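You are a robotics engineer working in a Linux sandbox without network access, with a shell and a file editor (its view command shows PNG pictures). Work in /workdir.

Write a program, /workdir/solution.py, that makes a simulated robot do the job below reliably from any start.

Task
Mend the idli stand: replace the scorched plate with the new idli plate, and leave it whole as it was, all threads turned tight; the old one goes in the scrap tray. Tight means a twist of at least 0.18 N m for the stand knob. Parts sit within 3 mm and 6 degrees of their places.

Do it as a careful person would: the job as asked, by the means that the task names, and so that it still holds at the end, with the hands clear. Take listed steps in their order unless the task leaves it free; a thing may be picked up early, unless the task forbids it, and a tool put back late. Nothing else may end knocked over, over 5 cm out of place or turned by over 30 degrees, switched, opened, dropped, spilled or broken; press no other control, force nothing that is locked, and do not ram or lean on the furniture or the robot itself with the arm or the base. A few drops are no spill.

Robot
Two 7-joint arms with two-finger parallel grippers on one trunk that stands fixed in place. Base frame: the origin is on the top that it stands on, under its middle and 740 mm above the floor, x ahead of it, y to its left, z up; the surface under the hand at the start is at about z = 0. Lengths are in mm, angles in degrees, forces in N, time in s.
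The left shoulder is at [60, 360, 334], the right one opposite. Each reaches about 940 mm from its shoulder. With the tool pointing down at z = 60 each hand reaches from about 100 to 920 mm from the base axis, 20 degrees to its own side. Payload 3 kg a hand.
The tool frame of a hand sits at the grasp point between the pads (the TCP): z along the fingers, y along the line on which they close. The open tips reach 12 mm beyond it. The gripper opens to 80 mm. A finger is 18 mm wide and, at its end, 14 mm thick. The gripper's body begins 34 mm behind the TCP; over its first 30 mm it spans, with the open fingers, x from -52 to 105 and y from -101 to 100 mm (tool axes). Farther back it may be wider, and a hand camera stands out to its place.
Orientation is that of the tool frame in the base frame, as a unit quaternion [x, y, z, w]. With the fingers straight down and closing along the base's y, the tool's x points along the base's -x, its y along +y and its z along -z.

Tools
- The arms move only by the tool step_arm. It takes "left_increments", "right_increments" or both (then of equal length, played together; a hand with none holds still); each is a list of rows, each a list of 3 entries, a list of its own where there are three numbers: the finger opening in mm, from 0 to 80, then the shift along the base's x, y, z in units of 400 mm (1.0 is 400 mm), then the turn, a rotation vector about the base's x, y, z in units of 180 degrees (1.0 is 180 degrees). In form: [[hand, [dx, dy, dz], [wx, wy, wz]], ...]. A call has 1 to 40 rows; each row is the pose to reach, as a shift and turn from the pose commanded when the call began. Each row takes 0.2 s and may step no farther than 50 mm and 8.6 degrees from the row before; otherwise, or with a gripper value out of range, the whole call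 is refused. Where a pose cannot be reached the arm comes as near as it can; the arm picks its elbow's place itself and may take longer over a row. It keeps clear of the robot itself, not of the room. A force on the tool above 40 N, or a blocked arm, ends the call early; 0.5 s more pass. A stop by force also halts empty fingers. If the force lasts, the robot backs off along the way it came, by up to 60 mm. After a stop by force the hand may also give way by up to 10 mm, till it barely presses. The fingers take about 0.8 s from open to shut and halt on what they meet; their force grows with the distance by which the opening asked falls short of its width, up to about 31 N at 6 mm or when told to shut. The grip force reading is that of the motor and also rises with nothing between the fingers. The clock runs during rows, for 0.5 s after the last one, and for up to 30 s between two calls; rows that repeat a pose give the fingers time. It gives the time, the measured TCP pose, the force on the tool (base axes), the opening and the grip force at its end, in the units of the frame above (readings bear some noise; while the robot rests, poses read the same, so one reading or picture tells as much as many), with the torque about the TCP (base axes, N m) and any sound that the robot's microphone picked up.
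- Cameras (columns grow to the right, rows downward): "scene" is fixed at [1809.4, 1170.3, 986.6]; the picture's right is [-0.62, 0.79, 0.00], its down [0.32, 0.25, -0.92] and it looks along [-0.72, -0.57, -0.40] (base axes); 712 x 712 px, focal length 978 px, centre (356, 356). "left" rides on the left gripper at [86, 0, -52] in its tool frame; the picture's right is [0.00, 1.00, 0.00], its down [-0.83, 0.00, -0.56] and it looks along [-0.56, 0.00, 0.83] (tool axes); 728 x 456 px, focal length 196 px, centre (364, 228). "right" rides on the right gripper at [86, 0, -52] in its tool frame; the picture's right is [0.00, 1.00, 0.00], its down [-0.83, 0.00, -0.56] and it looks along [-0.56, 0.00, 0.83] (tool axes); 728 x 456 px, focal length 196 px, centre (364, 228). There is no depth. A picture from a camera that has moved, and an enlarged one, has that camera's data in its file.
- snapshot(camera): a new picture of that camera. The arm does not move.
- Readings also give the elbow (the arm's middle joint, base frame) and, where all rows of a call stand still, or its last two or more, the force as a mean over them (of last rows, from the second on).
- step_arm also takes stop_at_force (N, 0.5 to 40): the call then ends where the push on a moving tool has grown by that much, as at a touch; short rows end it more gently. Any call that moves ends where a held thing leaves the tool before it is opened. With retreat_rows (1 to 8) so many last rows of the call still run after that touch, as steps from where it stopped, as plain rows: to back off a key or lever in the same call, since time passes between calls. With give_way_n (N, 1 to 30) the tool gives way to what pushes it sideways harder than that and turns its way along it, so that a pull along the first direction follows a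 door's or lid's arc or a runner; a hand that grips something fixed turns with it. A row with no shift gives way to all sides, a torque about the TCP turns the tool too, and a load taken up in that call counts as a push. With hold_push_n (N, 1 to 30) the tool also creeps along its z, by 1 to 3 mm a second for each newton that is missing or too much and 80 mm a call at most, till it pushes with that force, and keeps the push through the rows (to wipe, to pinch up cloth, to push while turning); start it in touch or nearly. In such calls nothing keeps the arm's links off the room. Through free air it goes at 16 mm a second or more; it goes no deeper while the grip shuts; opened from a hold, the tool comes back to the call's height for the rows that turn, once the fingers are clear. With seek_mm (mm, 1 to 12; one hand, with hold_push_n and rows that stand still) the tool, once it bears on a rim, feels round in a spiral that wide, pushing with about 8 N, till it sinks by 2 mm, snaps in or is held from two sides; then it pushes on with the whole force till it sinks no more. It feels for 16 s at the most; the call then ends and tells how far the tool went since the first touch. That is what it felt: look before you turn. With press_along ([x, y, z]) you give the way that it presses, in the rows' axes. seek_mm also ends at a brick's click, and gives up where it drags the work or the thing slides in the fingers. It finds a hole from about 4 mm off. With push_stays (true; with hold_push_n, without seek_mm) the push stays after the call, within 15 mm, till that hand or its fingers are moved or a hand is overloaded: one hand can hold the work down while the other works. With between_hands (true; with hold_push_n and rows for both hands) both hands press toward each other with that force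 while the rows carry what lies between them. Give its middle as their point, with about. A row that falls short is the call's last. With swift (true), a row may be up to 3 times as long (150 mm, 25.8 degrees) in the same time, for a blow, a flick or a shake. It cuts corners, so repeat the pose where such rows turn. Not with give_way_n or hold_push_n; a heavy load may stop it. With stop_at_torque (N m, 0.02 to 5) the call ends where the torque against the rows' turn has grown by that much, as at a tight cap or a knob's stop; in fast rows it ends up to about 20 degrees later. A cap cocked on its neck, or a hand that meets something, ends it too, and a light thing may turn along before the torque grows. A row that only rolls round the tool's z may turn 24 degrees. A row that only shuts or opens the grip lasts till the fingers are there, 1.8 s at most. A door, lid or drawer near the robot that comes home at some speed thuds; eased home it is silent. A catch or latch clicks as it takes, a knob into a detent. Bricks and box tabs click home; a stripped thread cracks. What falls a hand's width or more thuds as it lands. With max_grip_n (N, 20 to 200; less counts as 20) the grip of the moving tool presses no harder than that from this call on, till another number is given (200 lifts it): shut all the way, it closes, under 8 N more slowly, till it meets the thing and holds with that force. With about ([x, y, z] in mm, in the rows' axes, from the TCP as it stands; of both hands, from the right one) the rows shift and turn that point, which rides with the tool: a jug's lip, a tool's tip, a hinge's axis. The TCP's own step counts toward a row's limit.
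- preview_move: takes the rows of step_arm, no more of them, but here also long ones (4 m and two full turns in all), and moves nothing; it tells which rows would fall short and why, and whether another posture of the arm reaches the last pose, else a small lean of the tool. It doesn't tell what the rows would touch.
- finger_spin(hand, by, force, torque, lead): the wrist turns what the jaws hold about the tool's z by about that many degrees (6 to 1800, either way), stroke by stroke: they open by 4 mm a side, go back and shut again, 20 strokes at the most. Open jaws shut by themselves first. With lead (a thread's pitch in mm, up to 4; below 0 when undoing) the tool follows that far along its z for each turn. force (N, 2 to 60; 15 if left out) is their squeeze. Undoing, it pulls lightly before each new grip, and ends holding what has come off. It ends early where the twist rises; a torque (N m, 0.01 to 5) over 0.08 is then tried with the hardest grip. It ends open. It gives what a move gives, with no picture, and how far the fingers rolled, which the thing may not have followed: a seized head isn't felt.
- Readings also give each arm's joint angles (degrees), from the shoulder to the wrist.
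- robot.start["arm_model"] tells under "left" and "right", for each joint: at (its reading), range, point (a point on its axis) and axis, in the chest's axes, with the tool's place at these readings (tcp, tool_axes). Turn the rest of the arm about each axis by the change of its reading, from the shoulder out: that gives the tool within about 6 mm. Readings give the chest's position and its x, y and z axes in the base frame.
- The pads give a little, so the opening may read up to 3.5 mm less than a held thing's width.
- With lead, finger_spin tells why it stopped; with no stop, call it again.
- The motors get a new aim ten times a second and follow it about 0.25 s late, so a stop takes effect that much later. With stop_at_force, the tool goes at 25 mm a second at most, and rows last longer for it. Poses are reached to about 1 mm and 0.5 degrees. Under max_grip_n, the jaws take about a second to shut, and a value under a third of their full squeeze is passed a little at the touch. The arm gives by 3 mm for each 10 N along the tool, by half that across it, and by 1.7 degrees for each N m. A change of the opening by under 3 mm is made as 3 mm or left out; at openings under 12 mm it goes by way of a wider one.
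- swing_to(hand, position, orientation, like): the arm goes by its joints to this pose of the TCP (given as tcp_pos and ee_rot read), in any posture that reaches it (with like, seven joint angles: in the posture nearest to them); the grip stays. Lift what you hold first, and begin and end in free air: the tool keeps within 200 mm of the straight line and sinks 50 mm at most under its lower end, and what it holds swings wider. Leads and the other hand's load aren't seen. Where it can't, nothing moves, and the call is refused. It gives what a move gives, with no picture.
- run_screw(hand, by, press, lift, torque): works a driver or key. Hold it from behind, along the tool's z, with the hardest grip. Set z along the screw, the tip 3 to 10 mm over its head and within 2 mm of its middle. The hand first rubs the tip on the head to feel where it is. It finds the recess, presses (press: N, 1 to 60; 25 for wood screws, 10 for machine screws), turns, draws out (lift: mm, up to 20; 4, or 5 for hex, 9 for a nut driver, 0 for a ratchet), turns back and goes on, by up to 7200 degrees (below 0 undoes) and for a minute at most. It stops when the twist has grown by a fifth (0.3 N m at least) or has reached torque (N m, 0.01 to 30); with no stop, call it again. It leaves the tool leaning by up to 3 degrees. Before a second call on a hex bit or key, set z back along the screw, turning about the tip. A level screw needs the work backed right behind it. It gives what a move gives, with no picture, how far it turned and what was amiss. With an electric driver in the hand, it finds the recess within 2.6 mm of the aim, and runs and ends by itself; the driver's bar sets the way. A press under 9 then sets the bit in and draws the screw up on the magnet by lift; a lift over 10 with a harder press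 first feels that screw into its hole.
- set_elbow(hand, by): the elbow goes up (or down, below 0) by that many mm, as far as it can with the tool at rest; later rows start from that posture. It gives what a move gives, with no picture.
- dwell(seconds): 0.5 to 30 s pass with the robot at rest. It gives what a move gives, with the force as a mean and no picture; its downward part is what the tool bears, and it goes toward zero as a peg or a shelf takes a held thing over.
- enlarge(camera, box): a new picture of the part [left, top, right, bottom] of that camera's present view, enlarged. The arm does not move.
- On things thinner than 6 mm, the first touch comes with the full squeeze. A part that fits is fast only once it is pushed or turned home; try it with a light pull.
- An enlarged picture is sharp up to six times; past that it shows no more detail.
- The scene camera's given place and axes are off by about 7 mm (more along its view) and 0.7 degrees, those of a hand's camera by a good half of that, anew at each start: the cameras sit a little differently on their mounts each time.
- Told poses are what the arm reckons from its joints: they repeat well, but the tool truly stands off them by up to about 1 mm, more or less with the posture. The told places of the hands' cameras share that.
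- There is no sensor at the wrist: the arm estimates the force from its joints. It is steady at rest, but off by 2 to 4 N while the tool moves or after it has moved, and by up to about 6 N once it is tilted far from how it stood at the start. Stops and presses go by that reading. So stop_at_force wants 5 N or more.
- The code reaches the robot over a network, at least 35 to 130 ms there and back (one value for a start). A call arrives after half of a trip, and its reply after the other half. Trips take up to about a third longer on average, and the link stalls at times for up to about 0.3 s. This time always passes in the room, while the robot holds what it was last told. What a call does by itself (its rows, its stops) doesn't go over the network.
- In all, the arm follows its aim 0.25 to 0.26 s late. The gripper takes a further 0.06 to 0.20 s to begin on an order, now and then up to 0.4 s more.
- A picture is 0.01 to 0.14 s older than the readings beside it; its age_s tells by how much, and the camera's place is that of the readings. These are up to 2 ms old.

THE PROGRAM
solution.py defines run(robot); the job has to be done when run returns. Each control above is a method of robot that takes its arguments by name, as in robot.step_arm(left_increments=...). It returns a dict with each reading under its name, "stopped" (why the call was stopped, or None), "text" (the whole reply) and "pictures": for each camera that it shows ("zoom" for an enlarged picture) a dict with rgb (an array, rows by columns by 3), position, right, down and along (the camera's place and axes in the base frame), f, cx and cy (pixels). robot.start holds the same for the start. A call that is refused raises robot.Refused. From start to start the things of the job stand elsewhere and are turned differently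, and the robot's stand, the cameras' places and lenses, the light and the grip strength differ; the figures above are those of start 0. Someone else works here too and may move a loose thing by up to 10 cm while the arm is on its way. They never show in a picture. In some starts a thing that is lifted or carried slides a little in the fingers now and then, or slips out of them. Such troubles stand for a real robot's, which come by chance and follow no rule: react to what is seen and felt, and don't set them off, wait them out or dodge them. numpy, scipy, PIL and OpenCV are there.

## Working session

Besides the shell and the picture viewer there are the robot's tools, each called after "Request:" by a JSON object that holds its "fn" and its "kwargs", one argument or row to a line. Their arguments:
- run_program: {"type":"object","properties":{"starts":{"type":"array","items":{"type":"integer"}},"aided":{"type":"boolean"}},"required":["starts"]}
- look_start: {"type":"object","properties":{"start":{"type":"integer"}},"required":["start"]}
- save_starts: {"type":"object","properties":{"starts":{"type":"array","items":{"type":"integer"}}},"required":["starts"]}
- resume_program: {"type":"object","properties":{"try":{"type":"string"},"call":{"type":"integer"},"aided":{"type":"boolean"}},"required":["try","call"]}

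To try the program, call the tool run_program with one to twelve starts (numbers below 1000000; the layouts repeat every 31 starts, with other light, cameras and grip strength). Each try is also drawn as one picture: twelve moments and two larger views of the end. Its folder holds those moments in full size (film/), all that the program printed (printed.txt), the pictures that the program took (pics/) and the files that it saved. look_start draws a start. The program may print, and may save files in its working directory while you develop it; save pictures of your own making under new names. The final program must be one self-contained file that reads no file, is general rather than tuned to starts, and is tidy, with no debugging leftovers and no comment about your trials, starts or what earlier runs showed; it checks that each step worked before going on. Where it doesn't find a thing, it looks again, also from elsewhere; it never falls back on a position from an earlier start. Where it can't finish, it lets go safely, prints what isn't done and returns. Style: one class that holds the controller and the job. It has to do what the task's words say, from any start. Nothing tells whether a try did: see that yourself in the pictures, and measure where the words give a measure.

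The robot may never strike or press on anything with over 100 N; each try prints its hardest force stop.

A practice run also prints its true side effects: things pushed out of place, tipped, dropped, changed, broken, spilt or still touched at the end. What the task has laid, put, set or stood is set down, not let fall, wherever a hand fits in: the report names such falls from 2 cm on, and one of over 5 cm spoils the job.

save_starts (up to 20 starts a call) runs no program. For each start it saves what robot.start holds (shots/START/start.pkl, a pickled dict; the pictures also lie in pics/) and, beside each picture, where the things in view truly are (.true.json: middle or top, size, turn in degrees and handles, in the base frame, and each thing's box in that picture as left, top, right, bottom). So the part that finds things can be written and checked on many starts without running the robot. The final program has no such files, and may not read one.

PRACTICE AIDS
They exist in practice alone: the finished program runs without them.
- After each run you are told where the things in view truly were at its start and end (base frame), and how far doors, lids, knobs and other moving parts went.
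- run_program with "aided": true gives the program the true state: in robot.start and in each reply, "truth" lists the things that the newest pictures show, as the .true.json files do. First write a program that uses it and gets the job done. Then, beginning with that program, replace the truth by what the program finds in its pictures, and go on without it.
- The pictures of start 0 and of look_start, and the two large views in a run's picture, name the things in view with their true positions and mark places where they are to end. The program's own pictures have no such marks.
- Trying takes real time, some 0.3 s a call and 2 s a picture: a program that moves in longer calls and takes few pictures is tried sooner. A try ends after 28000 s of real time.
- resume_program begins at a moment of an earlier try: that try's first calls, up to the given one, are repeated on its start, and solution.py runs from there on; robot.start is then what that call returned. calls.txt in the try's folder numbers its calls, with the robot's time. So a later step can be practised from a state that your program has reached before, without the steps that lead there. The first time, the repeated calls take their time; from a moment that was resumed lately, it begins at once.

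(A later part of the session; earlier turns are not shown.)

```bash
cd /workdir && sed -n 420,900p src.py
```

```text
    def room(self, points, handled=None):
        """How far points of the table are from the things on it, but for the one being handled."""
        taken = [(self.stand, PLATE_RADIUS + 25), (self.tray, 0.65 * TRAY_SIZE)] + [(T, 20) for T in self.blocked]
        taken += [(T, 40 if name == KNOB else PLATE_RADIUS + self.overlap(T)) for name, T in self.lying.items() if name != handled]
        return np.min([np.linalg.norm(points[..., :2] - T[:2, 3], axis=-1) - size for T, size in taken], 0)

    def with_room(self, pairs, handled):
        """Those pairs of grip and drop in which a hand that comes low keeps off the other things."""
        balls, radii = apply(pairs, HAND_BALLS[:, :3]), HAND_BALLS[:, 3]
        return pairs[((self.room(balls, handled) > radii) | (balls[..., 2] - radii > HUB_TOP + 4)).all((1, 2))]

    # ------------------------------------------------------------------ seeing

    def as_view(self, hand, picture):
        told = pose(picture['position'], Rotation.from_matrix(
            np.transpose([picture['right'], picture['down'], picture['along']])).as_matrix())
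        return {'hand': hand, 'image': np.log(np.float32(picture['rgb']) + 20), 'f': picture['f'], 'told': told,
                'centre': np.array([picture['cx'], picture['cy']]) - 0.5, 'camera': told @ self.camera_error[hand]}

    def look(self, point=None, radius=None):
        """The working hand's view: all of it, or enlarged round a point; None if that is out of sight."""
        hand = self.hand
        if point is None:
            return self.as_view(hand, self.robot.snapshot(camera=hand)['pictures'][hand])
        view = self.blank_view[hand]
        view = dict(view, camera=self.tcp(hand) @ view['camera'] @ self.camera_error[hand])
        size = np.array(view['image'].shape[1::-1])
        if (abs(self.project(view, point) - size / 2) > size / 2).any():
            return None
        ring = np.clip(self.project(view, outline([(*point, radius, 16)])[0]), 0, size)
        half = size / 2 * np.clip((np.ptp(ring, axis=0) / size).max(), 1 / 6, 1)
        middle = np.clip((ring.min(0) + ring.max(0)) / 2, half, size - half)
        box = np.r_[middle - half, middle + half].round().astype(int).tolist()
        return self.as_view(hand, self.robot.enlarge(camera=hand, box=box)['pictures']['zoom'])

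    @staticmethod
    def project(view, points):
        local = apply(np.linalg.inv(view['camera']), points)
        return view['centre'] + view['f'] * local[..., :2] / np.maximum(local[..., 2:], 1e-3)

    @staticmethod
    def sample(image, pixels, how=cv2.INTER_LINEAR):
        return cv2.remap(image, np.float32(np.clip(pixels, -99, 9999)), None, how, borderValue=(np.nan,) * 4)

    def flatten(self, view, frame, half, step):
        """The picture as it lies on the xy plane of a frame, and the coordinates of its rows and columns."""
        ticks = np.arange(-round(half / step), round(half / step) + 1) * step
        x, y = np.meshgrid(ticks, ticks)
        blur = 0.4 * step * view['f'] / np.linalg.norm(view['camera'][:3, 3] - frame[:3, 3])
        pixels = self.project(view, apply(frame, np.dstack([x, y, 0 * x])))
        return self.sample(cv2.GaussianBlur(view['image'], (0, 0), blur), pixels), ticks

    @staticmethod
    def edges(image):
        """Gradients with their angle doubled, so that either contrast counts alike; and their noise level."""
        gradient = cv2.Sobel(image, -1, 1, 0) + 1j * cv2.Sobel(image, -1, 0, 1)
        field = (gradient ** 2).sum(2)
        return np.nan_to_num(field), np.nanmedian(np.r_[abs(field).ravel(), 0]) + 1e-4

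    def match(self, view, guess, reach, model, count=1, step=1.5):
        """The places near the guess, in its plane, where the model's outline lies best on edges."""
        points, normals = model
        frame = guess @ pose((0, 0, points[0, 2]))
        size = int(100 / step)
        flat, ticks = self.flatten(view, frame, reach + size * step, step)
        field, noise = self.edges(flat)
        field = field / (abs(field) + 6 * noise + 0.1)
        field = cv2.GaussianBlur(np.float32(np.dstack([field.real, field.imag])), (0, 0), 0.7)
        eye = apply(np.linalg.inv(frame), view['camera'][:3, 3])
        grow = eye[2] / (eye[2] - points[:, 2:] + points[0, 2])
        yaws = np.arange(0, 120, 5 if model is FLAT else 120)
        scores = []
        for yaw in yaws:
            spots = eye[:2] + (points @ turn('z', yaw)[:2].T - eye[:2]) * grow
            column, row = np.clip(np.round(spots / step).astype(int) + size, 0, 2 * size).T
            way = (normals @ turn('z', yaw).T @ [1, 1j, 0]) ** 2
            kernel = np.zeros((2 * size + 1, 2 * size + 1, 2), np.float32)
            np.add.at(kernel, (row, column), np.c_[way.real, way.imag] / len(way))
            scores.append(cv2.matchTemplate(field, kernel, cv2.TM_CCORR))
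        scores, ticks, found = np.array(scores), ticks[size:-size], []
        for _ in range(count):
            k, row, column = np.unravel_index(scores.argmax(), scores.shape)
            found.append((scores.max(), guess @ pose((ticks[column], ticks[row], 0), turn('z', yaws[k]))))
            scores[:, np.hypot(ticks[:, None] - ticks[row], ticks - ticks[column]) < 60] = -1
        return found

    def fit(self, view, T, model, spans, freedom=6):
        """Draw the model's outline onto ever nearer edges; return its pose and the share that lies on one."""
        points, normals = model
        scale = view['f'] / np.linalg.norm(view['camera'][:3, 3] - T[:3, 3])
        field, noise = self.edges(cv2.GaussianBlur(view['image'], (0, 0), 0.8))
        field = np.float32(np.dstack([field.real, field.imag]))
        for span in spans:
            span = max(span * scale, 1.5)
            pixels = self.project(view, apply(T, points))
            along = self.project(view, apply(T, points + 0.01 * np.cross([0, 0, 1], normals))) - pixels
            across = along[:, ::-1] * [1, -1] / (np.linalg.norm(along, axis=1, keepdims=True) + 1e-12)
            offsets = np.arange(-span, span + 0.01, 0.2)
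            values = np.nan_to_num(self.sample(field, pixels[:, None] + offsets[:, None] * across[:, None], cv2.INTER_CUBIC))
            values = (values @ [1, 1j]) * np.conj(across @ [1, 1j])[:, None] ** 2
            inner = values.real[:, 1:-1]
            peaks = ((inner >= values.real[:, 2:]) & (inner > values.real[:, :-2]) & (inner > 3 * noise)
                     & (inner > abs(values.imag[:, 1:-1])))
            seen = peaks.any(1)
            if seen.sum() < 12:
                return T, 0
            best = (peaks * abs(inner) ** 0.25 * np.exp(-(offsets[1:-1] / span) ** 2)).argmax(1)
            targets = pixels + offsets[1:-1][best, None] * across

            def miss(v):
                moved = T @ nudge(np.pad(v, (0, 6 - freedom)))
                return np.sum((self.project(view, apply(moved, points[seen])) - targets[seen]) * across[seen], 1)

            result = least_squares(miss, np.zeros(freedom), loss='cauchy', f_scale=span / 4, max_nfev=12)
            T = T @ nudge(np.pad(result.x, (0, 6 - freedom)))
        return T, np.sum(abs(result.fun) < span / 2) / len(points)

    def find_plate(self, view, guess, reach, shifts=((0, 0), (8, 0), (-8, 0), (16, 0), (-16, 0))):
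        """The pose of a plate near the guess, or None; `shifts` are changes of height and pitch to try."""
        best, best_share = None, 0.33
        for rise, pitch in shifts if view else ():
            start = guess @ pose((0, 0, rise + HUB_TOP), turn('y', pitch)) @ pose((0, 0, -HUB_TOP))
            T = self.match(view, start, reach, FLAT)[0][1]
            T = self.fit(view, T, FACE, (5, 4, 3, 2, 1.5, 1))[0]
            T, share = self.fit(view, T, PLATE, (1, 0.7, 0.5))
            if share > best_share:
                best, best_share = T, share
            if share > 0.5:
                break
        return best

    def find_loose_plate(self, view, guess, reach):
        """As find_plate, for a plate on the table, which may lie upside down."""
        T = self.find_plate(view, guess @ OVERTURN if tilt_of(guess) > 90 else guess, reach)
        if T is not None and T[2, 3] > 10:
            face = self.fit(view, T, FACE, (3, 2, 1.5, 1, 0.7))[0]
            (_, upright), (underside, overturned) = (self.fit(view, face, model, (1, 0.7, 0.5)) for model in (PLATE, UNDERSIDE))
            if overturned > upright:
                return underside @ OVERTURN
        return T

    def find_foot(self, view, guess, reach):
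        if view is None:
            return None
        T, share = self.fit(view, self.match(view, guess, reach, FOOT)[0][1], FOOT, (3, 2, 1.2, 0.8), 2)
        return T if share > 0.45 else None

    def grey_spots(self, view):
        """Grey patches on the table that are round, dark and of the knob's size, as (likeness, pose)."""
        flat, ticks = self.flatten(view, at_height(MIDDLE, KNOB_RADIUS), 630, 2.5)
        off = self.chroma(flat) - self.table_colour[view['hand']]
        grey, found = np.uint8((off[..., 1] > 0.3) & (off[..., 0] < 0.13)), []
        for contour in cv2.findContours(grey, cv2.RETR_EXTERNAL, cv2.CHAIN_APPROX_NONE)[0]:
            patch = cv2.drawContours(np.zeros_like(grey), [contour], 0, 1, -1)
            spots = ticks[np.argwhere(patch)[:, ::-1]]
            if len(spots) > 20 and np.median(flat[patch > 0, 1]) < np.nanmedian(flat[..., 1]) - 0.3:
                radii = 2 * np.sqrt(np.linalg.eigvalsh(np.cov(spots.T)))
                found.append((1 - abs(radii / KNOB_RADIUS - 1).max(), pose((*MIDDLE[:2, 3] + spots.mean(0), 0))))
        return [spot for spot in found if spot[0] > 0.5]

    @staticmethod
    def slopes(image, blur):
        image = cv2.GaussianBlur(np.float32(image), (0, 0), blur)
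        return np.nan_to_num(np.dstack([cv2.Sobel(image, -1, 1, 0), cv2.Sobel(image, -1, 0, 1)]))

    def find_knob(self, view, guess, reach):
        """The knob near the guess, by its dark silhouette: the spot under its head, with z along its axis; or None."""
        if view is None:
            return None
        for reach, step in ((reach, 1), (6, 0.4)):
            frame, size = pose(guess[:3, 3] + (0, 0, KNOB_RADIUS)), int(32 / step)
            flat, ticks = self.flatten(view, frame, reach + size * step, step)
            field = self.slopes(flat[..., :2].mean(2), 0.8) / step
            field /= np.linalg.norm(field, axis=2, keepdims=True) + 0.6
            eye, scores = (view['camera'] - frame)[:3, 3], []
            for rest in KNOB_RESTS:
                silhouette = np.full((2 * size + 1, 2 * size + 1), 255, np.uint8)
                for part in KNOB_PARTS:
                    rays = apply(rest, part) - (0, 0, KNOB_RADIUS) - eye
                    spots = (eye - rays * eye[2] / rays[:, 2:])[:, :2] / step + size
                    cv2.fillConvexPoly(silhouette, cv2.convexHull(np.int32(16 * spots)), 0, shift=4)
                kernel = self.slopes(silhouette, 0.7)
                scores.append(cv2.matchTemplate(field, kernel / np.linalg.norm(kernel, axis=2).sum(), cv2.TM_CCORR))
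            k, row, column = np.unravel_index(np.argmax(scores), np.shape(scores))
            guess = pose(guess[:3, 3] + (ticks[size + column], ticks[size + row], 0), KNOB_RESTS[k][:3, :3])
        self.knob_score = np.max(scores)
        if np.max(scores) < 0.5:
            return None
        return guess @ pose(rotation=turn('x', 180)) if k == 0 and self.shows_bore(view, guess) else guess

    def shows_bore(self, view, knob):
        """Whether the end of the knob that is up has a hole in it: a dark spot, with brighter ground all round."""
        flat = self.flatten(view, pose(knob[:3, 3] + (0, 0, KNOB_HEIGHT)), 10, 1)[0].mean(2)
        ground = np.min([np.roll(flat, shift, (0, 1)) for shift in polar(5, np.arange(0, 360, 45)).round().astype(int)], 0)
        self.bore_score = (ground - flat)[5:-5, 5:-5].max()
        return self.bore_score > 0.25

    @staticmethod
    def chroma(image):
        return image[..., [0, 2]] - image[..., 1:2]

    def is_table(self, view, flat):
        off = self.chroma(flat) - self.table_colour[view['hand']]
        return (abs(off[..., 0]) < 0.13) & (abs(off[..., 1]) < 0.28)

    def find_tray(self, view, guess, reach):
        """The pose of the tray as a red square of its size, or None."""
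        if view is None:
            return None
        flat, ticks = self.flatten(view, at_height(guess, TRAY_TOP - 4), reach + TRAY_SIZE, 3)
        red = np.uint8(self.chroma(flat)[..., 0] - self.table_colour[view['hand']][0] > 0.35)
        for contour in cv2.findContours(red, cv2.RETR_EXTERNAL, cv2.CHAIN_APPROX_SIMPLE)[0]:
            middle, sides, _ = cv2.minAreaRect(contour)
            if np.all(abs(3 * np.array(sides) - TRAY_SIZE) < 20) and 9 * cv2.contourArea(contour) > 0.5 * TRAY_SIZE ** 2:
                return pose((*apply(guess, (*(ticks[0] + 3 * np.array(middle)), 0))[:2], TRAY_FLOOR))
        return None

    def is_scorched(self, view, plate):
        """Steel is greyer than the table; a scorched plate is redder than it."""
        flat = self.flatten(view, plate @ pose((0, 0, FACE_TOP)), 50, 2)[0]
        return np.nanmedian(self.chroma(flat)[..., 0]) > self.table_colour[view['hand']][0] + 0.1

    # ------------------------------------------------------------------ getting to know the table

    @staticmethod
    def seat(level):
        return FIRST_SEAT + SPACING * level

    def overviews(self):
        """Wide views of the table from one place after another; the first two cover all of it."""
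        for x, y, yaw in ((400, 125, 0), (330, 480, 45), (500, 0, 0), (300, 60, -30)):
            for hand, side in SIDE.items():
                self.take_turn(hand)
                if self.swing(hand, tool_pose((x, side * y, HIGH), side * yaw, UPRIGHT_CAMERA)):
                    view = self.look()
                    if hand not in self.table_colour:
                        self.learn_table_colour(view)
                    yield view

    def learn_table_colour(self, view):
        colours = self.chroma(self.flatten(view, MIDDLE, 400, 5)[0][:, 45:115]).reshape(-1, 2)
        colours = colours[np.isfinite(colours).all(1)]
        counts, red, blue = np.histogram2d(*colours.T, bins=(np.arange(-1, 1.5, 0.05), np.arange(-2, 1, 0.1)))
        i, j = np.unravel_index(cv2.blur(counts, (3, 3)).argmax(), counts.shape)
        self.table_colour[view['hand']] = np.median(colours[(abs(colours - (red[i], blue[j])) < (0.15, 0.3)).all(1)], 0)

    def go_over(self, point, hands=SIDE, yaw=None, z=HIGH):
        """Bring a camera as nearly over a point as an arm comfortably can, if asked at about that yaw."""
        ticks = np.arange(-240, 241, 60)
        dx, dy, yaws = (a.ravel() for a in np.meshgrid(ticks, ticks, np.arange(-180, 180, 30)))
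        goals = tool_pose(np.c_[point[0] + dx, point[1] + dy, np.full(len(dx), z)], yaws, UPRIGHT_CAMERA)
        goals[:, :2, 3] += polar(42, yaws)
        options = []
        for hand in hands:
            joints, margin = self.postures(hand, goals, [0])
            cost = np.hypot(dx, dy) + 10 * (45 - margin[:, 0]) + abs(joints[:, 0, 4]) - 30 * (hand == self.hand)
            cost += 0 if yaw is None else 3 * abs(wrap(yaws - yaw))
            options += [(cost[i], hand, goals[i], joints[i, 0]) for i in np.argsort(cost)[:4]]
        for _, hand, goal, joints in sorted(options, key=lambda option: option[0]):
            self.take_turn(hand)
            if self.swing(hand, at_height(goal, HIGH), joints):
                if z < HIGH:
                    self.lift(z)
                return self.call('dwell', seconds=0.5)
        raise RuntimeError('no arm gets a view of %s' % np.round(point[:2]))

    def search(self, what, suspects, confirm, views=()):
        """Go over each place that a wide view suggests till `confirm` finds the thing there."""
        seen = []
        for batch in itertools.chain([views], ([view] for view in self.overviews())):
            hints = sorted((hint for view in batch for hint in suspects(view)), key=lambda hint: -hint[0])
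            for guess in [guess for _, guess in hints][:4]:
                if sum(apart(guess, other) < 30 for other in seen) < 2:
                    seen.append(guess)
                    found = confirm(guess)
                    if found is not None:
                        return found
        raise RuntimeError('the %s is nowhere to be seen' % what)

    def search_stand(self, views=()):
        def suspects(view):
            if not self.stack:
                return self.match(view, MIDDLE, 600, FOOT, 3, 2.5)
            return self.match(view, at_height(MIDDLE, self.seat(len(self.stack) - 1)), 600, FLAT, 2, 2.5)

        def confirm(guess):
            self.go_over(guess[:2, 3])
            return self.see_stand(guess, 40)

        return self.search('stand', suspects, confirm, views)

    def search_plate(self, views=()):
        """The pose of a plate on the table that is none of those already known."""
        def unknown(T):
            known = [other for name, other in self.lying.items() if name != KNOB]
            return all(apart(T, other) > 70 for other in known + [self.stand])

        def suspects(view):
            return [hint for hint in self.match(view, at_height(MIDDLE, 3), 600, FLAT, 6, 2.5) if unknown(hint[1])]

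        def confirm(guess):
            outward = (guess - self.stand)[:2, 3] / apart(guess, self.stand)
            self.go_over(guess[:2, 3] + outward * max(0, 190 - apart(guess, self.stand)))
            plate = self.find_loose_plate(self.look(apply(guess, (0, 0, FACE_TOP)), 125), guess, 30)
            return plate if plate is not None and unknown(plate) and plate[2, 3] < 60 else None

        return self.search('plate', suspects, confirm, views)

    def search_knob(self):
        """Note where the knob is: on the rod, on the top plate, or on the table; begin over the stand."""
        def confirm(guess):
            self.go_over(guess[:2, 3])
            return self.find_knob(self.look(guess[:3, 3], 70), guess, 30)

        view = self.look((*self.stand[:2, 3], ROD_TOP), 110)
        if self.find_knob(view, at_height(self.stand, KNOB_SEAT + THREAD_LENGTH), 3) is not None:
            self.screwed = self.screwed or 0
        else:
            knob = self.find_knob(view, at_height(self.stand, self.top[2, 3] + 6), 65)
            self.screwed = None
            self.lying[KNOB] = self.search(KNOB, self.grey_spots, confirm) if knob is None else knob

    def search_tray(self, views=()):
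        def suspects(view):
            tray = self.find_tray(view, MIDDLE, 500)
            return [] if tray is None else [(1, tray)]

        return self.search('scrap tray', suspects, lambda tray: tray, views)

    def see_tray(self):
        """Note where the tray is; return whether it showed from where the hand is."""
        tray = self.find_tray(self.look(), self.tray, 120)
        self.tray = self.search_tray() if tray is None else tray
        return tray is not None

    def see_stand(self, guess, reach):
        """Look at the stand from where the hand is and note its place; return how many plates are on it, or None."""
        expected = len(self.stack)
        view = self.look((*guess[:2, 3], self.seat(expected - 1) + FACE_TOP), PLATE_RADIUS + 15 + reach)
        for count in sorted(range(LEVELS + 1), key=lambda count: abs(count - expected)):
            if count == 0:
                top = self.find_foot(view, pose((*guess[:2, 3], 0)), reach)
            else:
                top = self.find_plate(view, pose((*guess[:2, 3], self.seat(count - 1))), reach)
                if top is None or tilt_of(top) > 5 or top[2, 3] < FIRST_SEAT - 8:
                    continue
                count = int(round((top[2, 3] - FIRST_SEAT) / SPACING)) + 1
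                if self.hand not in self.calibrated and abs(count - expected) < 2:
                    count = expected
            if top is not None:
                if count and count == self.count:
                    self.yaws = [yaw + wrap(yaw_of(top) - yaw_of(self.top), 120) for yaw in self.yaws]
                elif 0 < count < (self.count or 0) and apart(top, self.stand) > 8:
                    self.yaws = []
                self.count, self.top, self.stand = count, top, pose((*apply(top, (0, 0, FACE_TOP))[:2], 0))
                self.top_scorched = count > 0 and self.is_scorched(view, top)
                return count
        return None

    def calibrate(self, hand):
        """Find how the camera truly sits on its hand, from views of the top plate from several sides."""
        bearing = heading_of(self.stand[:2, 3] - self.shoulder(hand))
        told, seen = [], []
        for yaw, aside, z in ((0, 0, HIGH), (-75, 70, 300), (75, -70, 300), (-150, 0, 300), (40, 90, HIGH), (-40, -90, 300)):
            yaw = bearing + SIDE[hand] * yaw
            self.go_over(self.stand[:2, 3] + polar(aside, yaw + 90), [hand], yaw, z)
            view = self.look(apply(self.top, (0, 0, FACE_TOP)), PLATE_RADIUS + 25)
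            plate = self.find_plate(view, pose((*self.top[:2, 3], self.seat(LEVELS - 1))), 20)
            if plate is not None:
                told.append(view['told'])
                seen.append(np.linalg.inv(view['camera']) @ plate @ pose((0, 0, FACE_TOP)))
            if len(told) == 4:
                break
        if len(told) < 3:
            raise RuntimeError('the %s camera does not see the stand well' % hand)

        def miss(v):
            plates = np.array(told) @ nudge(v) @ np.array(seen)
            places, tilts = plates[:, :3, 3], np.degrees(plates[:, :2, 2])
            return np.r_[(places - places.mean(0)).ravel() / 0.2, (tilts - tilts.mean(0)).ravel() / 0.25, tilts.mean(0) / 0.3,
                         (places[:, 2].mean() - self.seat(LEVELS - 1) - FACE_TOP) / 0.3, v / (4, 4, 8, 0.4, 0.4, 0.4)]

        self.camera_error[hand] = nudge(least_squares(miss, np.zeros(6), loss='soft_l1').x)
        self.calibrated.add(hand)
        self.top = told[-1] @ self.camera_error[hand] @ seen[-1] @ pose((0, 0, -FACE_TOP))
        self.stand = pose((*self.top[:2, 3], 0))

    @staticmethod
    def without_hand(view):
        """A wide view with the open fingers and the gripper's body blanked out."""
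        rows, columns = np.indices(view['image'].shape[:2])
        aside, below = abs(columns - view['centre'][0]) / view['f'], (rows - view['centre'][1]) / view['f']
        hidden = (below > 0.8) | ((below > 0.24) & (aside > 0.31) & (aside < 0.45 + below))
        return dict(view, image=np.where(hidden[..., None], np.float32('nan'), view['image']))

    def draw_map(self, views):
        """Mark the bare table; whatever is bright and neither a part of the job nor the robot counts as tall."""
        free = bright = False
        columns = [(self.stand[:2, 3], PLATE_RADIUS + 15, ROD_TOP), (self.tray[:2, 3], 0.75 * TRAY_SIZE, TRAY_TOP), ((0, 0), 110, 330)]
        columns += [(T[:2, 3], PLATE_RADIUS + 15, HUB_TOP + 20) for T in self.lying.values()]
        columns += [(self.shoulder(hand), 150, 330) for hand in SIDE]
        for view in views:
            flat, ticks = self.flatten(self.without_hand(view), pose(), MAP_HALF, CELL)
            cells, eye = np.dstack(np.meshgrid(ticks, ticks)), view['camera'][:3, 3]
            table = self.is_table(view, flat)
            known = np.zeros_like(table)
            for middle, radius, top in columns:
                for z in np.linspace(0, top, 8):
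                    known |= np.linalg.norm(cells + (eye[:2] - cells) * z / eye[2] - middle, axis=2) < radius
            free |= table
            bright |= ~table & ~known & (flat[..., 1] > np.median(flat[table][:, 1]) - 0.35)
        self.free = cv2.morphologyEx(np.uint8(free), cv2.MORPH_CLOSE, np.ones((3, 3)))
        tall = cv2.morphologyEx(np.uint8(bright) & ~self.free, cv2.MORPH_OPEN, np.ones((3, 3)))
        self.tall_distance = CELL * cv2.distanceTransform(1 - tall, cv2.DIST_L2, 5)

    def survey(self):
        views = list(itertools.islice(self.overviews(), 4))
        self.search_stand(views)
        for hand in sorted(SIDE, key=lambda hand: hand != self.hand):
            self.calibrate(hand)
        self.lying[NEW] = self.search_plate(views)
        self.tray = self.search_tray(views)
        self.draw_map(views)

    def free_spots(self, radius, near):
        """Bare places for a thing of that radius, the nearest first."""
        ticks = np.arange(-MAP_HALF, MAP_HALF + 1, CELL)
        cells = np.dstack(np.meshgrid(ticks, ticks))[::7, ::7].reshape(-1, 2)
        room = CELL * cv2.distanceTransform(self.free, cv2.DIST_L2, 5)[::7, ::7].ravel()
        room = np.minimum(room, self.room(cells))
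        cost = np.linalg.norm(cells - near[:2, 3], axis=1) + 1000 * (room < radius + 20)
        fits = (room > radius + 10) & (cells[:, 0] > 120)
        if not fits.any():
            raise RuntimeError('the table has no room left')
        return np.pad(cells[fits][np.argsort(cost[fits])], ((0, 0), (0, 1)))

    def overlap(self, plate):
        """How far a plate on the table has to come out to be clear of the stand."""
        return max(0, 2 * PLATE_RADIUS + 8 - apart(plate, self.stand))

    def check_spot(self, spot, radius):
        view = self.look((*spot[:2, 3], 0), radius + 25)
        flat, ticks = self.flatten(view, at_height(pose(spot[:3, 3]), 0), radius + 8, 3)
        other = ~self.is_table(view, flat) & np.isfinite(flat[..., 0]) & (np.hypot(ticks, ticks[:, None]) < radius + 8)
        if cv2.erode(np.uint8(other), np.ones((5, 5))).any():
            self.blocked.append(spot)
            raise RuntimeError('something lies where it meant to set down')

    def check_stand(self):
        before = self.stand
        count = self.see_stand(self.stand, 12)
        if count is None:
            count = self.see_stand(self.stand, 120)
        if count != len(self.stack) or apart(self.stand, before) > 25:
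            raise RuntimeError('the stand is not as it was left')

    def see_knob_height(self, highest=ROD_TOP + 5):
        """The height of the knob's underside on or over the rod: where its dark neck ends against the steel."""
        view = self.look((*self.stand[:2, 3], ROD_TOP), 32)
        bearing = heading_of((view['camera'] - self.stand)[:2, 3])
        ring = self.stand[:2, 3] + polar(NECK_RADIUS, bearing + np.arange(-60, 61, 10))
        heights = np.arange(highest, KNOB_SEAT - 8, -0.25)
        points = np.array([[(*spot, z) for spot in ring] for z in heights])
        bright = np.nan_to_num(np.median(self.sample(view['image'], self.project(view, points)).mean(2), 1), nan=9)
        return heights[6 + (bright[6:] - bright[:-6] > 0.45).argmax()]

    # ------------------------------------------------------------------ handling plates

    def hub_grip(self, plate, like, depth):
        """The tool pose, turned like another, with the pads' middle that deep under the top of the hub."""
        lean = np.cross((0, 0, 1), plate[:3, 2]) * (tilt_of(plate) > 1.5)
        rotation = Rotation.from_rotvec(lean).as_matrix() @ like[:3, :3]
        return pose(apply(plate, (0, 0, HUB_TOP - depth)) - rotation @ (0, 0, PAD_MIDDLE), rotation)

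    def see_lying(self, name, reach):
        """Look for a thing on the table where it was last seen, and note its pose."""
        guess = self.lying.pop(name)
        self.missing = name
        if name == KNOB:
            found = self.find_knob(self.look(guess[:3, 3], reach + 40), guess, reach)
        else:
```

```bash
cd /workdir && sed -n 900,1500p src.py
```

```text
        else:
            found = self.find_loose_plate(self.look(apply(guess, (0, 0, FACE_TOP)), reach + 90), guess, reach)
        if found is None or apart(found, guess) > reach + 10:
            raise RuntimeError('the %s is not where it was' % name)
        self.lying[name], self.missing = found, None
        return found

    def check_lying(self, name, reach):
        """As see_lying, for a thing that should still lie as it did."""
        before, found = self.lying[name], self.see_lying(name, reach)
        if apart(found, before) > 25 or found[:3, 2] @ before[:3, 2] < 0.8:
            raise RuntimeError('the %s has been moved' % name)
        return found

    def close_on(self, name, width):
        self.set_fingers(0)
        if not self.holds(width):
            raise RuntimeError('the fingers missed the %s' % name)
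        self.lying.pop(name, None)
        self.missing = name

    def push(self, goal, step, touch, slack=4):
        """Go to a pose against light drag, as on the rod; fail where something bars the way."""
        for _ in range(4):
            before = self.tcp(self.hand)
            if not self.move(goal, step, touch=touch):
                return
            if np.linalg.norm(self.tcp(self.hand)[:3, 3] - goal[:3, 3]) < slack:
                return
            if np.linalg.norm(self.tcp(self.hand)[:3, 3] - before[:3, 3]) < 3:
                break
        raise RuntimeError('something is in the way of the %s hand' % self.hand)

    def see_held(self, held):
        """The pose in the tool frame of the plate in the hand, given where it should be."""
        self.call('dwell', seconds=0.5)
        if not self.holds(HUB_WIDTH):
            raise RuntimeError('the plate has slipped out')
        tcp = self.tcp(self.hand)
        plate = self.find_plate(self.look(apply(tcp @ held, (0, 0, FACE_TOP)), PLATE_RADIUS + 15), tcp @ held, 10,
                                ((0, 0), (-4, 0), (0, 8), (0, -8), (-8, 0), (0, 16), (0, -16)))
        return held if plate is None else np.linalg.inv(tcp) @ plate

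    def grip_top(self, like):
        """Grip the hub of the top plate, as deep as the rod allows."""
        grip = self.hub_grip(self.top, like, GRIP_DEPTH)
        grip[2, 3] = max(grip[2, 3], LOWEST_ON_ROD)
        self.move(at_height(grip, HOVER))
        self.move(at_height(grip, grip[2, 3] + 22), 20)
        self.settle(at_height(grip, grip[2, 3] + 22))
        self.push(grip, 5, 6, 2)
        self.set_fingers(0)
        if not self.holds(HUB_WIDTH):
            raise RuntimeError('the fingers missed the hub')
        self.refuge = self.tcp(self.hand)

    def fetch_from_stand(self, grip):
        """Draw the top plate off the rod; return its pose in the tool frame."""
        self.grip_top(grip)
        self.missing = self.stack.pop()
        self.push(at_height(self.refuge, HOVER), 8, 12)
        return np.linalg.inv(self.refuge) @ self.top

    def fetch_from_table(self, name, grip, depth):
        """Take up a plate that lies on the table; return its pose in the tool frame."""
        self.move(at_height(grip, HOVER), arc=True)
        self.check_lying(name, 110)
        near = self.hub_grip(self.lying[name], grip, depth)
        self.move(at_height(near, near[2, 3] + 60))
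        self.call('dwell', seconds=0.5)
        plate = self.check_lying(name, 20)
        grip = self.hub_grip(plate, grip, depth)
        self.settle(at_height(grip, grip[2, 3] + 25))
        self.push(grip, 8, 6, 2)
        self.close_on(name, HUB_WIDTH)
        self.refuge = self.tcp(self.hand)
        held = np.linalg.inv(self.refuge) @ plate
        outward = (plate - self.stand)[:3, 3] * (1, 1, 0) / apart(plate, self.stand)
        if self.overlap(plate) and self.stack:
            self.refuge = pose(outward * self.overlap(plate) + (0, 0, 1)) @ self.refuge
            self.push(self.refuge, 8, 10)
        self.push(at_height(self.refuge, self.refuge[2, 3] + 15), 5, 12)
        self.refuge = self.level_pose(self.refuge @ held, 0) @ np.linalg.inv(held)
        self.move(at_height(self.refuge, HOVER), 30)
        return held

    @staticmethod
    def level_pose(T, z):
        return pose((*T[:2, 3], z), turn('z', yaw_of(T)))

    def lower(self, goal):
        """Go straight down till what is held bears on something, which should be at the goal."""
        for _ in range(8):
            before = self.tcp(self.hand)[2, 3]
            touched = self.move(at_height(goal, goal[2, 3] - 4), 5, touch=5)
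            height = self.tcp(self.hand)[2, 3]
            if not touched or height < goal[2, 3] + 2 or before - height < 1.2:
                break
        if height > goal[2, 3] + 15:
            raise RuntimeError('something lies under what the %s hand is setting down' % self.hand)

    def set_down(self, goal):
        self.move(at_height(goal, min(goal[2, 3] + 25, self.tcp(self.hand)[2, 3])), 30)
        self.lower(goal)
        self.release()

    def release(self):
        self.set_fingers(80)
        self.refuge = None
        self.rise(max(HOVER, self.tcp(self.hand)[2, 3]))
        self.call('dwell', seconds=0.5)

    def lay_plate(self, name, held, drop, floor):
        """Carry the held plate to the drop pose, and lay it on the table or in the tray."""
        self.refuge = drop
        held = self.see_held(held)
        plate = self.level_pose(drop @ held, floor)
        plate[:2, 3] = drop[:2, 3]
        self.move(at_height(plate @ np.linalg.inv(held), HOVER), 30, arc=True)
        self.set_down(plate @ np.linalg.inv(self.see_held(held)))
        self.lying[name] = plate
        self.see_lying(name, 25)

    def choose_place(self, source, scrap):
        """Plan the way from a point to the scrap tray or a bare spot; return grip, drop and the floor's height."""
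        height = HUB_TOP - GRIP_DEPTH + PAD_MIDDLE * np.cos(np.radians(LEAN))
        turns = np.arange(-120, 121, 30)
        route = scrap and self.set_out(transfers(source, [(*self.tray[:2, 3], TRAY_FLOOR + height)], turns, [LEAN]), PLATE_RADIUS)
        if route:
            grip, drop = route
            if not self.see_tray() or apart(self.tray, drop) > 30:
                raise RuntimeError('the scrap tray has been moved')
            drop[:2, 3] = self.tray[:2, 3]
            return grip, drop, TRAY_FLOOR
        spots = self.free_spots(PLATE_RADIUS, self.tray if scrap else self.stand)
        for choice in (spots[:12], spots[12::len(spots) // 30 + 1]):
            route = len(choice) and self.set_out(transfers(source, choice + (0, 0, height), turns, [LEAN]), PLATE_RADIUS)
            if route:
                self.check_spot(route[1], PLATE_RADIUS)
                return *route, 0
        raise RuntimeError('no arm has a clear way to a bare spot')

    def unstack(self):
        """Move the top plate to a bare spot or, if it is the scorched one, to the scrap tray."""
        level = len(self.stack) - 1
        scrap = level == 0 or self.stack[-1] == SCORCHED
        grip, drop, floor = self.choose_place((*self.stand[:2, 3], self.seat(level) + HUB_TOP), scrap)
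        self.move(at_height(grip, HOVER), arc=True)
        self.call('dwell', seconds=0.5)
        self.check_stand()
        if self.top_scorched:
            self.stack[-1], self.wanted[level] = SCORCHED, NEW
        if self.top_scorched == scrap:
            self.yaws.append(yaw_of(self.top) - STAGGER * level)
            self.lay_plate(self.stack[-1], self.fetch_from_stand(grip), drop, floor)
        elif scrap:
            raise RuntimeError('no plate looks scorched')

    def shift(self, name):
        """Move a plate on the table to a bare spot or, if it is the scorched one, to the scrap tray."""
        if tilt_of(self.lying[name]) > 90:
            return self.flip(name)
        grip, drop, floor = self.choose_place(apply(self.lying[name], (0, 0, HUB_TOP)), name == SCORCHED)
        self.lay_plate(name, self.fetch_from_table(name, grip, GRIP_DEPTH), drop, floor)

    def flip(self, name):
        """Turn an overturned plate: raise its edge on one finger, pinch it, and let it down on the other finger."""
        def frames(spots, headings):
            return pose(np.reshape(spots, (-1, 1, 3)) * (1, 1, 0), turn('z', np.ravel(headings))).reshape(-1, 4, 4)

        plate = self.lying[name]
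        gaps = frames(plate[:3, 3], yaw_of(plate) + np.add.outer((0, 120, 240), (-10, 0, 10)))
        spots = frames(self.free_spots(PLATE_RADIUS + 15, plate)[:120:8], np.arange(0, 360, 30))
        pairs = np.array([(gap @ scoop_pose(side), spot @ scoop_pose(-side)) for side in (1, -1) for gap in gaps for spot in spots
                          if abs(wrap(yaw_of(spot) - yaw_of(gap))) > 30])
        route = self.set_out(self.with_room(pairs, name), 120, height=HIGH)
        if route is None:
            raise RuntimeError('no arm has room to turn the %s over' % name)
        side = np.sign(route[0][2, 1])
        gap, spot = route[0] @ np.linalg.inv(scoop_pose(side)), route[1] @ np.linalg.inv(scoop_pose(-side))
        self.check_spot(spot, PLATE_RADIUS)
        self.move(at_height(route[0], HIGH), arc=True)
        for z, reach in ((HIGH, 110), (HOVER, 20)):
            self.move(gap @ scoop_pose(side, z=z))
            self.call('dwell', seconds=0.5)
            gap[:2, 3] = self.check_lying(name, reach)[:2, 3]
        self.settle(gap @ scoop_pose(side, z=70))
        self.push(gap @ scoop_pose(side), 5, 6, 2)
        self.missing = name
        del self.lying[name]
        self.move(gap @ scoop_pose(side, 53), 5)
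        for tilt, bank, deeper in ((16, 59, 2), (28, 68, 6), (42, 60, 9), (55, 40, 12), (57, 22, 12)):
            edge = polar(2 * PLATE_RADIUS, tilt) - (PLATE_RADIUS + 3, 0)
            self.move(gap @ scoop_pose(side, *edge - polar(40, -bank), bank) @ pose((0, 0, deeper)), 8)
        self.set_fingers(24)
        self.move(self.tcp(self.hand) @ pose((0, 0, 6)), 4)
        self.close_on(name, EDGE_WIDTH)
        self.refuge = spot @ scoop_pose(-side, 41, 79)
        self.move(pose(gap[:3, :3] @ (45, 0, 10)) @ self.tcp(self.hand), 12)
        self.lift(HIGH, step=20)
        self.move(at_height(self.refuge, HIGH), 25, arc=True)
        self.lift(125, step=25)
        self.move(self.refuge, 5, touch=5)
        self.set_fingers(80)
        self.move(spot @ scoop_pose(-side, 51), 5)
        self.move(spot @ scoop_pose(-side, 85), 4)
        self.release()
        self.lying[name] = spot
        self.see_lying(name, 50)

    def wanted_yaw(self, level):
        """The yaw that keeps the stack's stagger, by the median of what the plates had."""
        return self.yaws[-1] + np.median(wrap(np.array(self.yaws) - self.yaws[-1], 120)) + STAGGER * level

    def restack(self):
        """Thread the next plate onto the rod."""
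        level = len(self.stack)
        name = self.wanted[level]
        twist = wrap(self.wanted_yaw(level) - yaw_of(self.lying[name]), 120)
        turns = [angle for angle in (twist - 120, twist, twist + 120) if abs(angle) < 165]
        goal = *self.stand[:2, 3], self.seat(level) + HUB_TOP + 3
        route = self.set_out(transfers(apply(self.lying[name], (0, 0, HUB_TOP)), [goal], turns, [LEAN]), PLATE_RADIUS)
        if route is None:
            return self.shift(name)
        grip, drop = route
        self.check_stand()
        held = self.fetch_from_table(name, grip, GRIP_DEPTH if level else GRIP_DEPTH - 2)

        def seated(held):
            plate = self.level_pose(drop @ held, self.seat(level))
            plate = plate @ pose(rotation=turn('z', wrap(self.wanted_yaw(level) - yaw_of(plate), 120)))
            plate[:2, 3] = self.stand[:2, 3]
            return plate @ np.linalg.inv(held)

        held = self.see_held(held)
        self.move(at_height(seated(held), HOVER), 30, arc=True)
        goal = seated(self.see_held(held))
        self.thread(goal, ROD_TOP - self.seat(level) - HUB_BOTTOM)
        self.refuge = at_height(self.tcp(self.hand), max(goal[2, 3], LOWEST_ON_ROD + 4))
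        self.push(at_height(self.refuge, self.refuge[2, 3] + 12), 10, 6, 6)
        self.lower(self.refuge)
        self.release()
        self.stack.append(name)
        self.missing = None
        self.check_stand()

    def thread(self, goal, rise, wiggle=0):
        """Get the held thing's bore over the rod's tip, which it meets that far above the goal."""
        rings = [(0, 0)] + [(1.4, a) for a in range(0, 360, 60)] + [(2.8, a) for a in range(0, 360, 36)]
        for radius, angle in rings:
            over = pose((*polar(radius, angle), rise + 4)) @ goal
            self.move(over, 10)
            self.settle(over)
            self.move(at_height(over, over[2, 3] - 13), 3, touch=6)
            for angle in (-wiggle, wiggle, 0):
                if self.tcp(self.hand)[2, 3] < over[2, 3] - 9:
                    return
                if angle:
                    self.roll(angle, 6, hold_push_n=12)
            self.lift(over[2, 3], step=5)
        raise RuntimeError('the bore does not find the rod')

    def top_error(self):
        """How far the top plate has to be turned to keep the stagger."""
        return wrap(self.wanted_yaw(len(self.stack) - 1) - yaw_of(self.top), 120)

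    def align_top(self):
        """Raise the top plate a little on the rod, and turn it into place."""
        level = len(self.stack) - 1
        hub = *self.stand[:2, 3], self.seat(level) + HUB_TOP
        route = self.set_out(transfers(hub, [hub], [self.top_error()], [LEAN]), 0)
        if route is None:
            raise RuntimeError('no arm has a clear way to the top plate')
        self.check_stand()
        self.grip_top(route[0])
        self.count = None
        goal = self.stand @ pose(rotation=turn('z', self.top_error())) @ np.linalg.inv(self.stand) @ self.refuge
        self.push(at_height(self.refuge, goal[2, 3] + 5), 5, 10)
        self.move(at_height(goal, goal[2, 3] + 5), 3)
        self.lower(at_height(goal, max(goal[2, 3], LOWEST_ON_ROD + 4)))
        self.release()
        self.check_stand()

    # ------------------------------------------------------------------ handling the knob

    def knob_grip(self, like):
        """The tool pose, turned like another, that grips the knob on the rod."""
        rise = THREAD_LENGTH * np.clip(1 - self.screwed / THREAD_ANGLE, 0, 1)
        return pose((*self.stand[:2, 3], KNOB_SEAT + rise + KNOB_GRIP), like[:3, :3])

    def reach_round_knob(self, grip):
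        self.set_fingers(48)
        self.settle(at_height(grip, grip[2, 3] + 28))
        self.push(grip, 8, 6, 2)

    def strokes(self, way):
        """Grip the knob again and again, ready to turn it that way; yield how far the wrist can go each time."""
        knob = *self.stand[:2, 3], KNOB_SEAT + KNOB_GRIP
        for roll in ROLLS:
            route = self.set_out(transfers(knob, [knob], [0], [0]), 0, roll)
            if route:
                break
        else:
            raise RuntimeError('no arm has room to turn the knob')
        self.check_stand()
        axis = self.stand
        self.reach_round_knob(self.knob_grip(route[0]))
        while True:
            if apart(axis, self.stand) > 4:
                axis = self.stand
            grip = self.knob_grip(route[0] @ pose(rotation=turn('z', -way * roll)))
            grip[:2, 3] = axis[:2, 3]
            self.set_fingers(48)
            self.roll(wrap(yaw_of(self.tcp(self.hand)) - yaw_of(grip)), 22)
            self.move(grip)
            self.set_fingers(0)
            if not self.holds(KNOB_WIDTH):
                raise RuntimeError('the fingers missed the knob')
            yield 2 * roll

    def twist(self, angle, push):
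        """Turn the knob while pressing on it; return how far the stand turned along, and the torque's reading."""
        before = self.top
        self.roll(angle, 15, hold_push_n=push)
        torque = self.readings[self.hand + '_moment'][2]
        self.check_stand()
        slip = abs(wrap(yaw_of(self.top) - yaw_of(before), 120))
        self.screwed += angle - np.sign(angle) * slip
        return slip, torque

    def loosen(self):
        """Turn the knob off its thread: in short steps at first, pressing harder if the stand turns along."""
        push = 1.5 * PUSH
        for stroke in self.strokes(-1):
            for angle in [15, 15, stroke - 30] if self.screwed > THREAD_ANGLE - 30 else [stroke]:
                if self.twist(-angle, push)[0] > 5:
                    push += 3.5
                if push > 2 * PUSH:
                    raise RuntimeError('the stand turns along with the knob')
            if self.screwed < -60:
                return self.release()

    def tighten(self):
        """Screw the knob down till the stand, pressed onto the table, turns along; measure the twist there."""
        push, running = PUSH, []
        for stroke in self.strokes(1):
            quick = np.clip((THREAD_ANGLE - 40 - self.screwed) // 10 * 10, 0, stroke)
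            for angle in filter(None, [quick] + [10] * int((stroke - quick) // 10)):
                slip, torque = self.twist(angle, push)
                if slip < 3:
                    running.append(torque)
                elif self.screwed > THREAD_ANGLE - 90 and self.see_knob_height() < KNOB_SEAT + 3:
                    twist = np.mean([torque] + [self.twist(2, push)[1] for _ in range(2)]) - np.median(running or 0)
                    if twist > TIGHT:
                        self.twist_reached = twist
                        return self.release()
                    push += 4
                elif slip > 15:
                    raise RuntimeError('the knob binds on its thread')
                if push > 2 * PUSH or self.screwed > 1.5 * THREAD_ANGLE:
                    raise RuntimeError('the knob does not come tight')

    def knob_spots(self, near):
        """Bare places for the knob, at the height at which it is gripped."""
        return self.free_spots(45, near)[:280:7] + (0, 0, KNOB_GRIP)

    def lay_knob(self, drop):
        self.refuge = drop
        self.move(at_height(drop, HOVER - 10), 30, arc=True)
        self.set_down(drop)
        self.lying[KNOB] = pose((*drop[:2, 3], 0))
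        self.see_lying(KNOB, 40)

    def take_knob_off(self):
        """Lift the unscrewed knob off the rod, and stand it on the table."""
        knob = *self.stand[:2, 3], KNOB_SEAT + KNOB_GRIP
        route = self.set_out(transfers(knob, self.knob_spots(self.stand), np.arange(-60, 61, 30), [0]), 20)
        if route is None:
            raise RuntimeError('no arm has a clear way for the knob')
        grip, drop = route
        self.check_spot(drop, 30)
        self.move(at_height(grip, HOVER), arc=True)
        self.call('dwell', seconds=0.5)
        self.check_stand()
        grip = self.knob_grip(grip)
        self.refuge, self.missing = grip, KNOB
        self.reach_round_knob(grip)
        self.close_on(KNOB, KNOB_WIDTH)
        self.lift(grip[2, 3] + 6, step=3)
        self.call('dwell', seconds=0.5)
        self.check_stand()
        if self.top[2, 3] > self.seat(LEVELS - 1) + 3:
            self.screwed, self.missing = 150, None
            return self.set_down(grip)
        self.lift(HOVER - 10, step=8)
        self.screwed = None
        self.lay_knob(drop)

    def fetch_knob(self, grip):
        """Take up the knob from where it lies loose."""
        for z, reach in ((HOVER, 110), (min(HOVER, grip[2, 3] + 90), 20)):
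            self.move(at_height(grip, z), arc=z == HOVER)
            self.call('dwell', seconds=0.5)
            grip[:2, 3] = self.check_lying(KNOB, reach)[:2, 3]
        self.set_fingers(52)
        self.settle(at_height(grip, grip[2, 3] + 30))
        self.lower(at_height(grip, grip[2, 3] + 4))
        self.close_on(KNOB, KNOB_WIDTH)
        self.refuge = self.tcp(self.hand)
        self.lift(HOVER - 10, step=20)

    def right_knob(self):
        """Tip a fallen knob a quarter turn toward upright, or else move it to where there is room for that."""
        knob = self.lying[KNOB]
        source, spots, tilt = knob[:3, 3] + (0, 0, KNOB_GRIP), self.knob_spots(knob), tilt_of(knob)
        yaws = heading_of(knob[:, 2]) + np.arange(0, 360, 360 if 45 < tilt < 135 else 30)
        tipping = [transfers(source, spots, np.arange(-90, 91, 45), TIPPING[::way], yaws + 90 - 90 * way) for way in (1, -1)]
        moving = [transfers(source, spots, (-90, 90), [lean], yaws + a) for lean in (0, LEAN) for a in (0, 90, 180, 270)]
        for pairs in [tipping, moving] if tilt > 45 and knob[2, 3] == 0 else [moving]:
            route = self.set_out(self.with_room(np.concatenate(pairs), KNOB), 20)
            if route:
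                self.check_spot(route[1], 30)
                self.fetch_knob(route[0])
                return self.lay_knob(route[1])
        raise RuntimeError('no arm has a clear way to the fallen knob')

    def put_knob_on(self):
        """Set the knob on the tip of the rod."""
        goal = *self.stand[:2, 3], KNOB_SEAT + KNOB_GRIP
        route = self.set_out(transfers((*self.lying[KNOB][:2, 3], KNOB_GRIP), [goal], np.arange(-90, 91, 30), [0]), 20, WIGGLE)
        if route is None:
            raise RuntimeError('no arm has a clear way for the knob')
        grip, drop = route
        self.check_stand()
        self.fetch_knob(grip)
        drop[:2, 3] = self.stand[:2, 3]
        self.move(at_height(drop, HOVER - 10), 30, arc=True)
        self.move(at_height(drop, ROD_TOP + KNOB_GRIP + 15), 10)
        self.call('dwell', seconds=0.5)
        self.check_stand()
        if not self.holds(KNOB_WIDTH):
            raise RuntimeError('the knob has slipped out')
        drop[:3, 3] = *self.stand[:2, 3], self.tcp(self.hand)[2, 3] - self.see_knob_height(ROD_TOP + 22) + KNOB_SEAT
        self.thread(drop, ROD_TOP - KNOB_SEAT, WIGGLE)
        if self.see_knob_height() > ROD_TOP - 4:
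            raise RuntimeError('the knob is not on the rod')
        self.screwed, self.missing = 0, None
        self.release()

    # ------------------------------------------------------------------ the job

    def scrapped(self):
        return SCORCHED in self.lying and apart(self.lying[SCORCHED], self.tray) < 35

    def astray(self):
        """A sound plate that lies upside down or, within reach, on another thing or in the scrap tray; or None."""
        for name, T in self.lying.items():
            propped = T[2, 3] + PLATE_RADIUS * np.sin(np.radians(tilt_of(T))) > 16 or apart(T, self.tray) < 0.75 * TRAY_SIZE
            if name not in (KNOB, SCORCHED) and (tilt_of(T) > 90 or propped and (len(self.stack) < 2 or not self.overlap(T))):
                return name
        return None

    def inspect(self):
        """Look the finished work over: the stand, then the scrap tray."""
        self.go_over(self.stand[:2, 3])
        self.check_stand()
        self.go_over(self.tray[:2, 3])
        self.see_tray()
        self.see_lying(SCORCHED, 110)
        self.inspected = self.scrapped()

    def next_step(self):
        """The step that the state of things calls for, as a method and its arguments; None when all is done."""
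        if self.tall_distance is None:
            return self.survey,
        if KNOB in self.lying and (tilt_of(self.lying[KNOB]) > 45 or self.lying[KNOB][2, 3] > 0):
            return self.right_knob,
        if self.astray():
            return self.shift, self.astray()
        if SCORCHED not in self.lying:
            if self.screwed is not None:
                return self.loosen if self.screwed > 0 else self.take_knob_off,
            return self.unstack,
        if not self.scrapped():
            return self.shift, SCORCHED
        if self.screwed is None:
            if self.stack and abs(self.top_error()) > 3:
                return self.align_top,
            return self.restack if len(self.stack) < LEVELS else self.put_knob_on,
        if not self.twist_reached:
            return self.tighten,
        return None if self.inspected else (self.inspect,)

    def let_go(self):
        """Set down what the hand holds where that is safe, and draw the hand back."""
        if self.refuge is not None and self.opening[self.hand] == 0 and self.holds((0.7, 40)):
            if apart(self.tcp(self.hand), self.refuge) > 10:
                height = max(HOVER, self.tcp(self.hand)[2, 3])
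                self.lift(height, step=15)
                self.move(at_height(self.refuge, height), 30, arc=True)
            self.set_down(self.refuge)
        else:
            self.release()

    def recover(self):
        """Free the hand, then find the stand again, and the thing that went missing."""
        self.let_go()
        if self.tall_distance is None:
            return
        self.go_over(self.stand[:2, 3])
        if self.see_stand(self.stand, 120) is None:
            self.search_stand()
        if self.missing == KNOB:
            self.search_knob()
        elif self.missing and self.count == len(self.stack) + 1:
            self.stack.append(self.missing)
        elif self.missing:
            self.lying[self.missing] = self.search_plate()
        self.missing = None

    def attempt(self, step, *arguments):
        """Carry out a step; return whether it went well."""
        try:
            step(*arguments)
        except (RuntimeError, self.robot.Refused) as trouble:
            print('%s: %s' % (step.__name__.replace('_', ' '), trouble))
            return False
        return True

    def report(self):
        faults = {'the scorched plate is not in the scrap tray': not self.scrapped(),
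                  'the new plate is not on the stand': NEW not in self.stack,
                  'the stand lacks plates': len(self.stack) < LEVELS,
                  'the knob has not been screwed on tight': not self.twist_reached,
                  'the work has not been looked over': not self.inspected}
        if any(faults.values()):
            print('Not done: %s.' % '; '.join(fault for fault, present in faults.items() if present))
        else:
            print('Done: the stand is mended, its knob tightened with about %.2f N m.' % self.twist_reached)

    def mend(self):
        troubles, step = 0, self.next_step()
        for _ in range(MOST_STEPS):
            if step is None or troubles > MOST_TROUBLES:
                break
            if self.attempt(*step):
                step = self.next_step()
            else:
                troubles, step = troubles + 1, (self.recover,)
        if step is not None and not self.attempt(self.let_go):
            self.attempt(self.release)
        for hand in SIDE:
            self.attempt(self.park, hand)
        self.report()


def run(robot):
    IdliStandMender(robot).mend()
```

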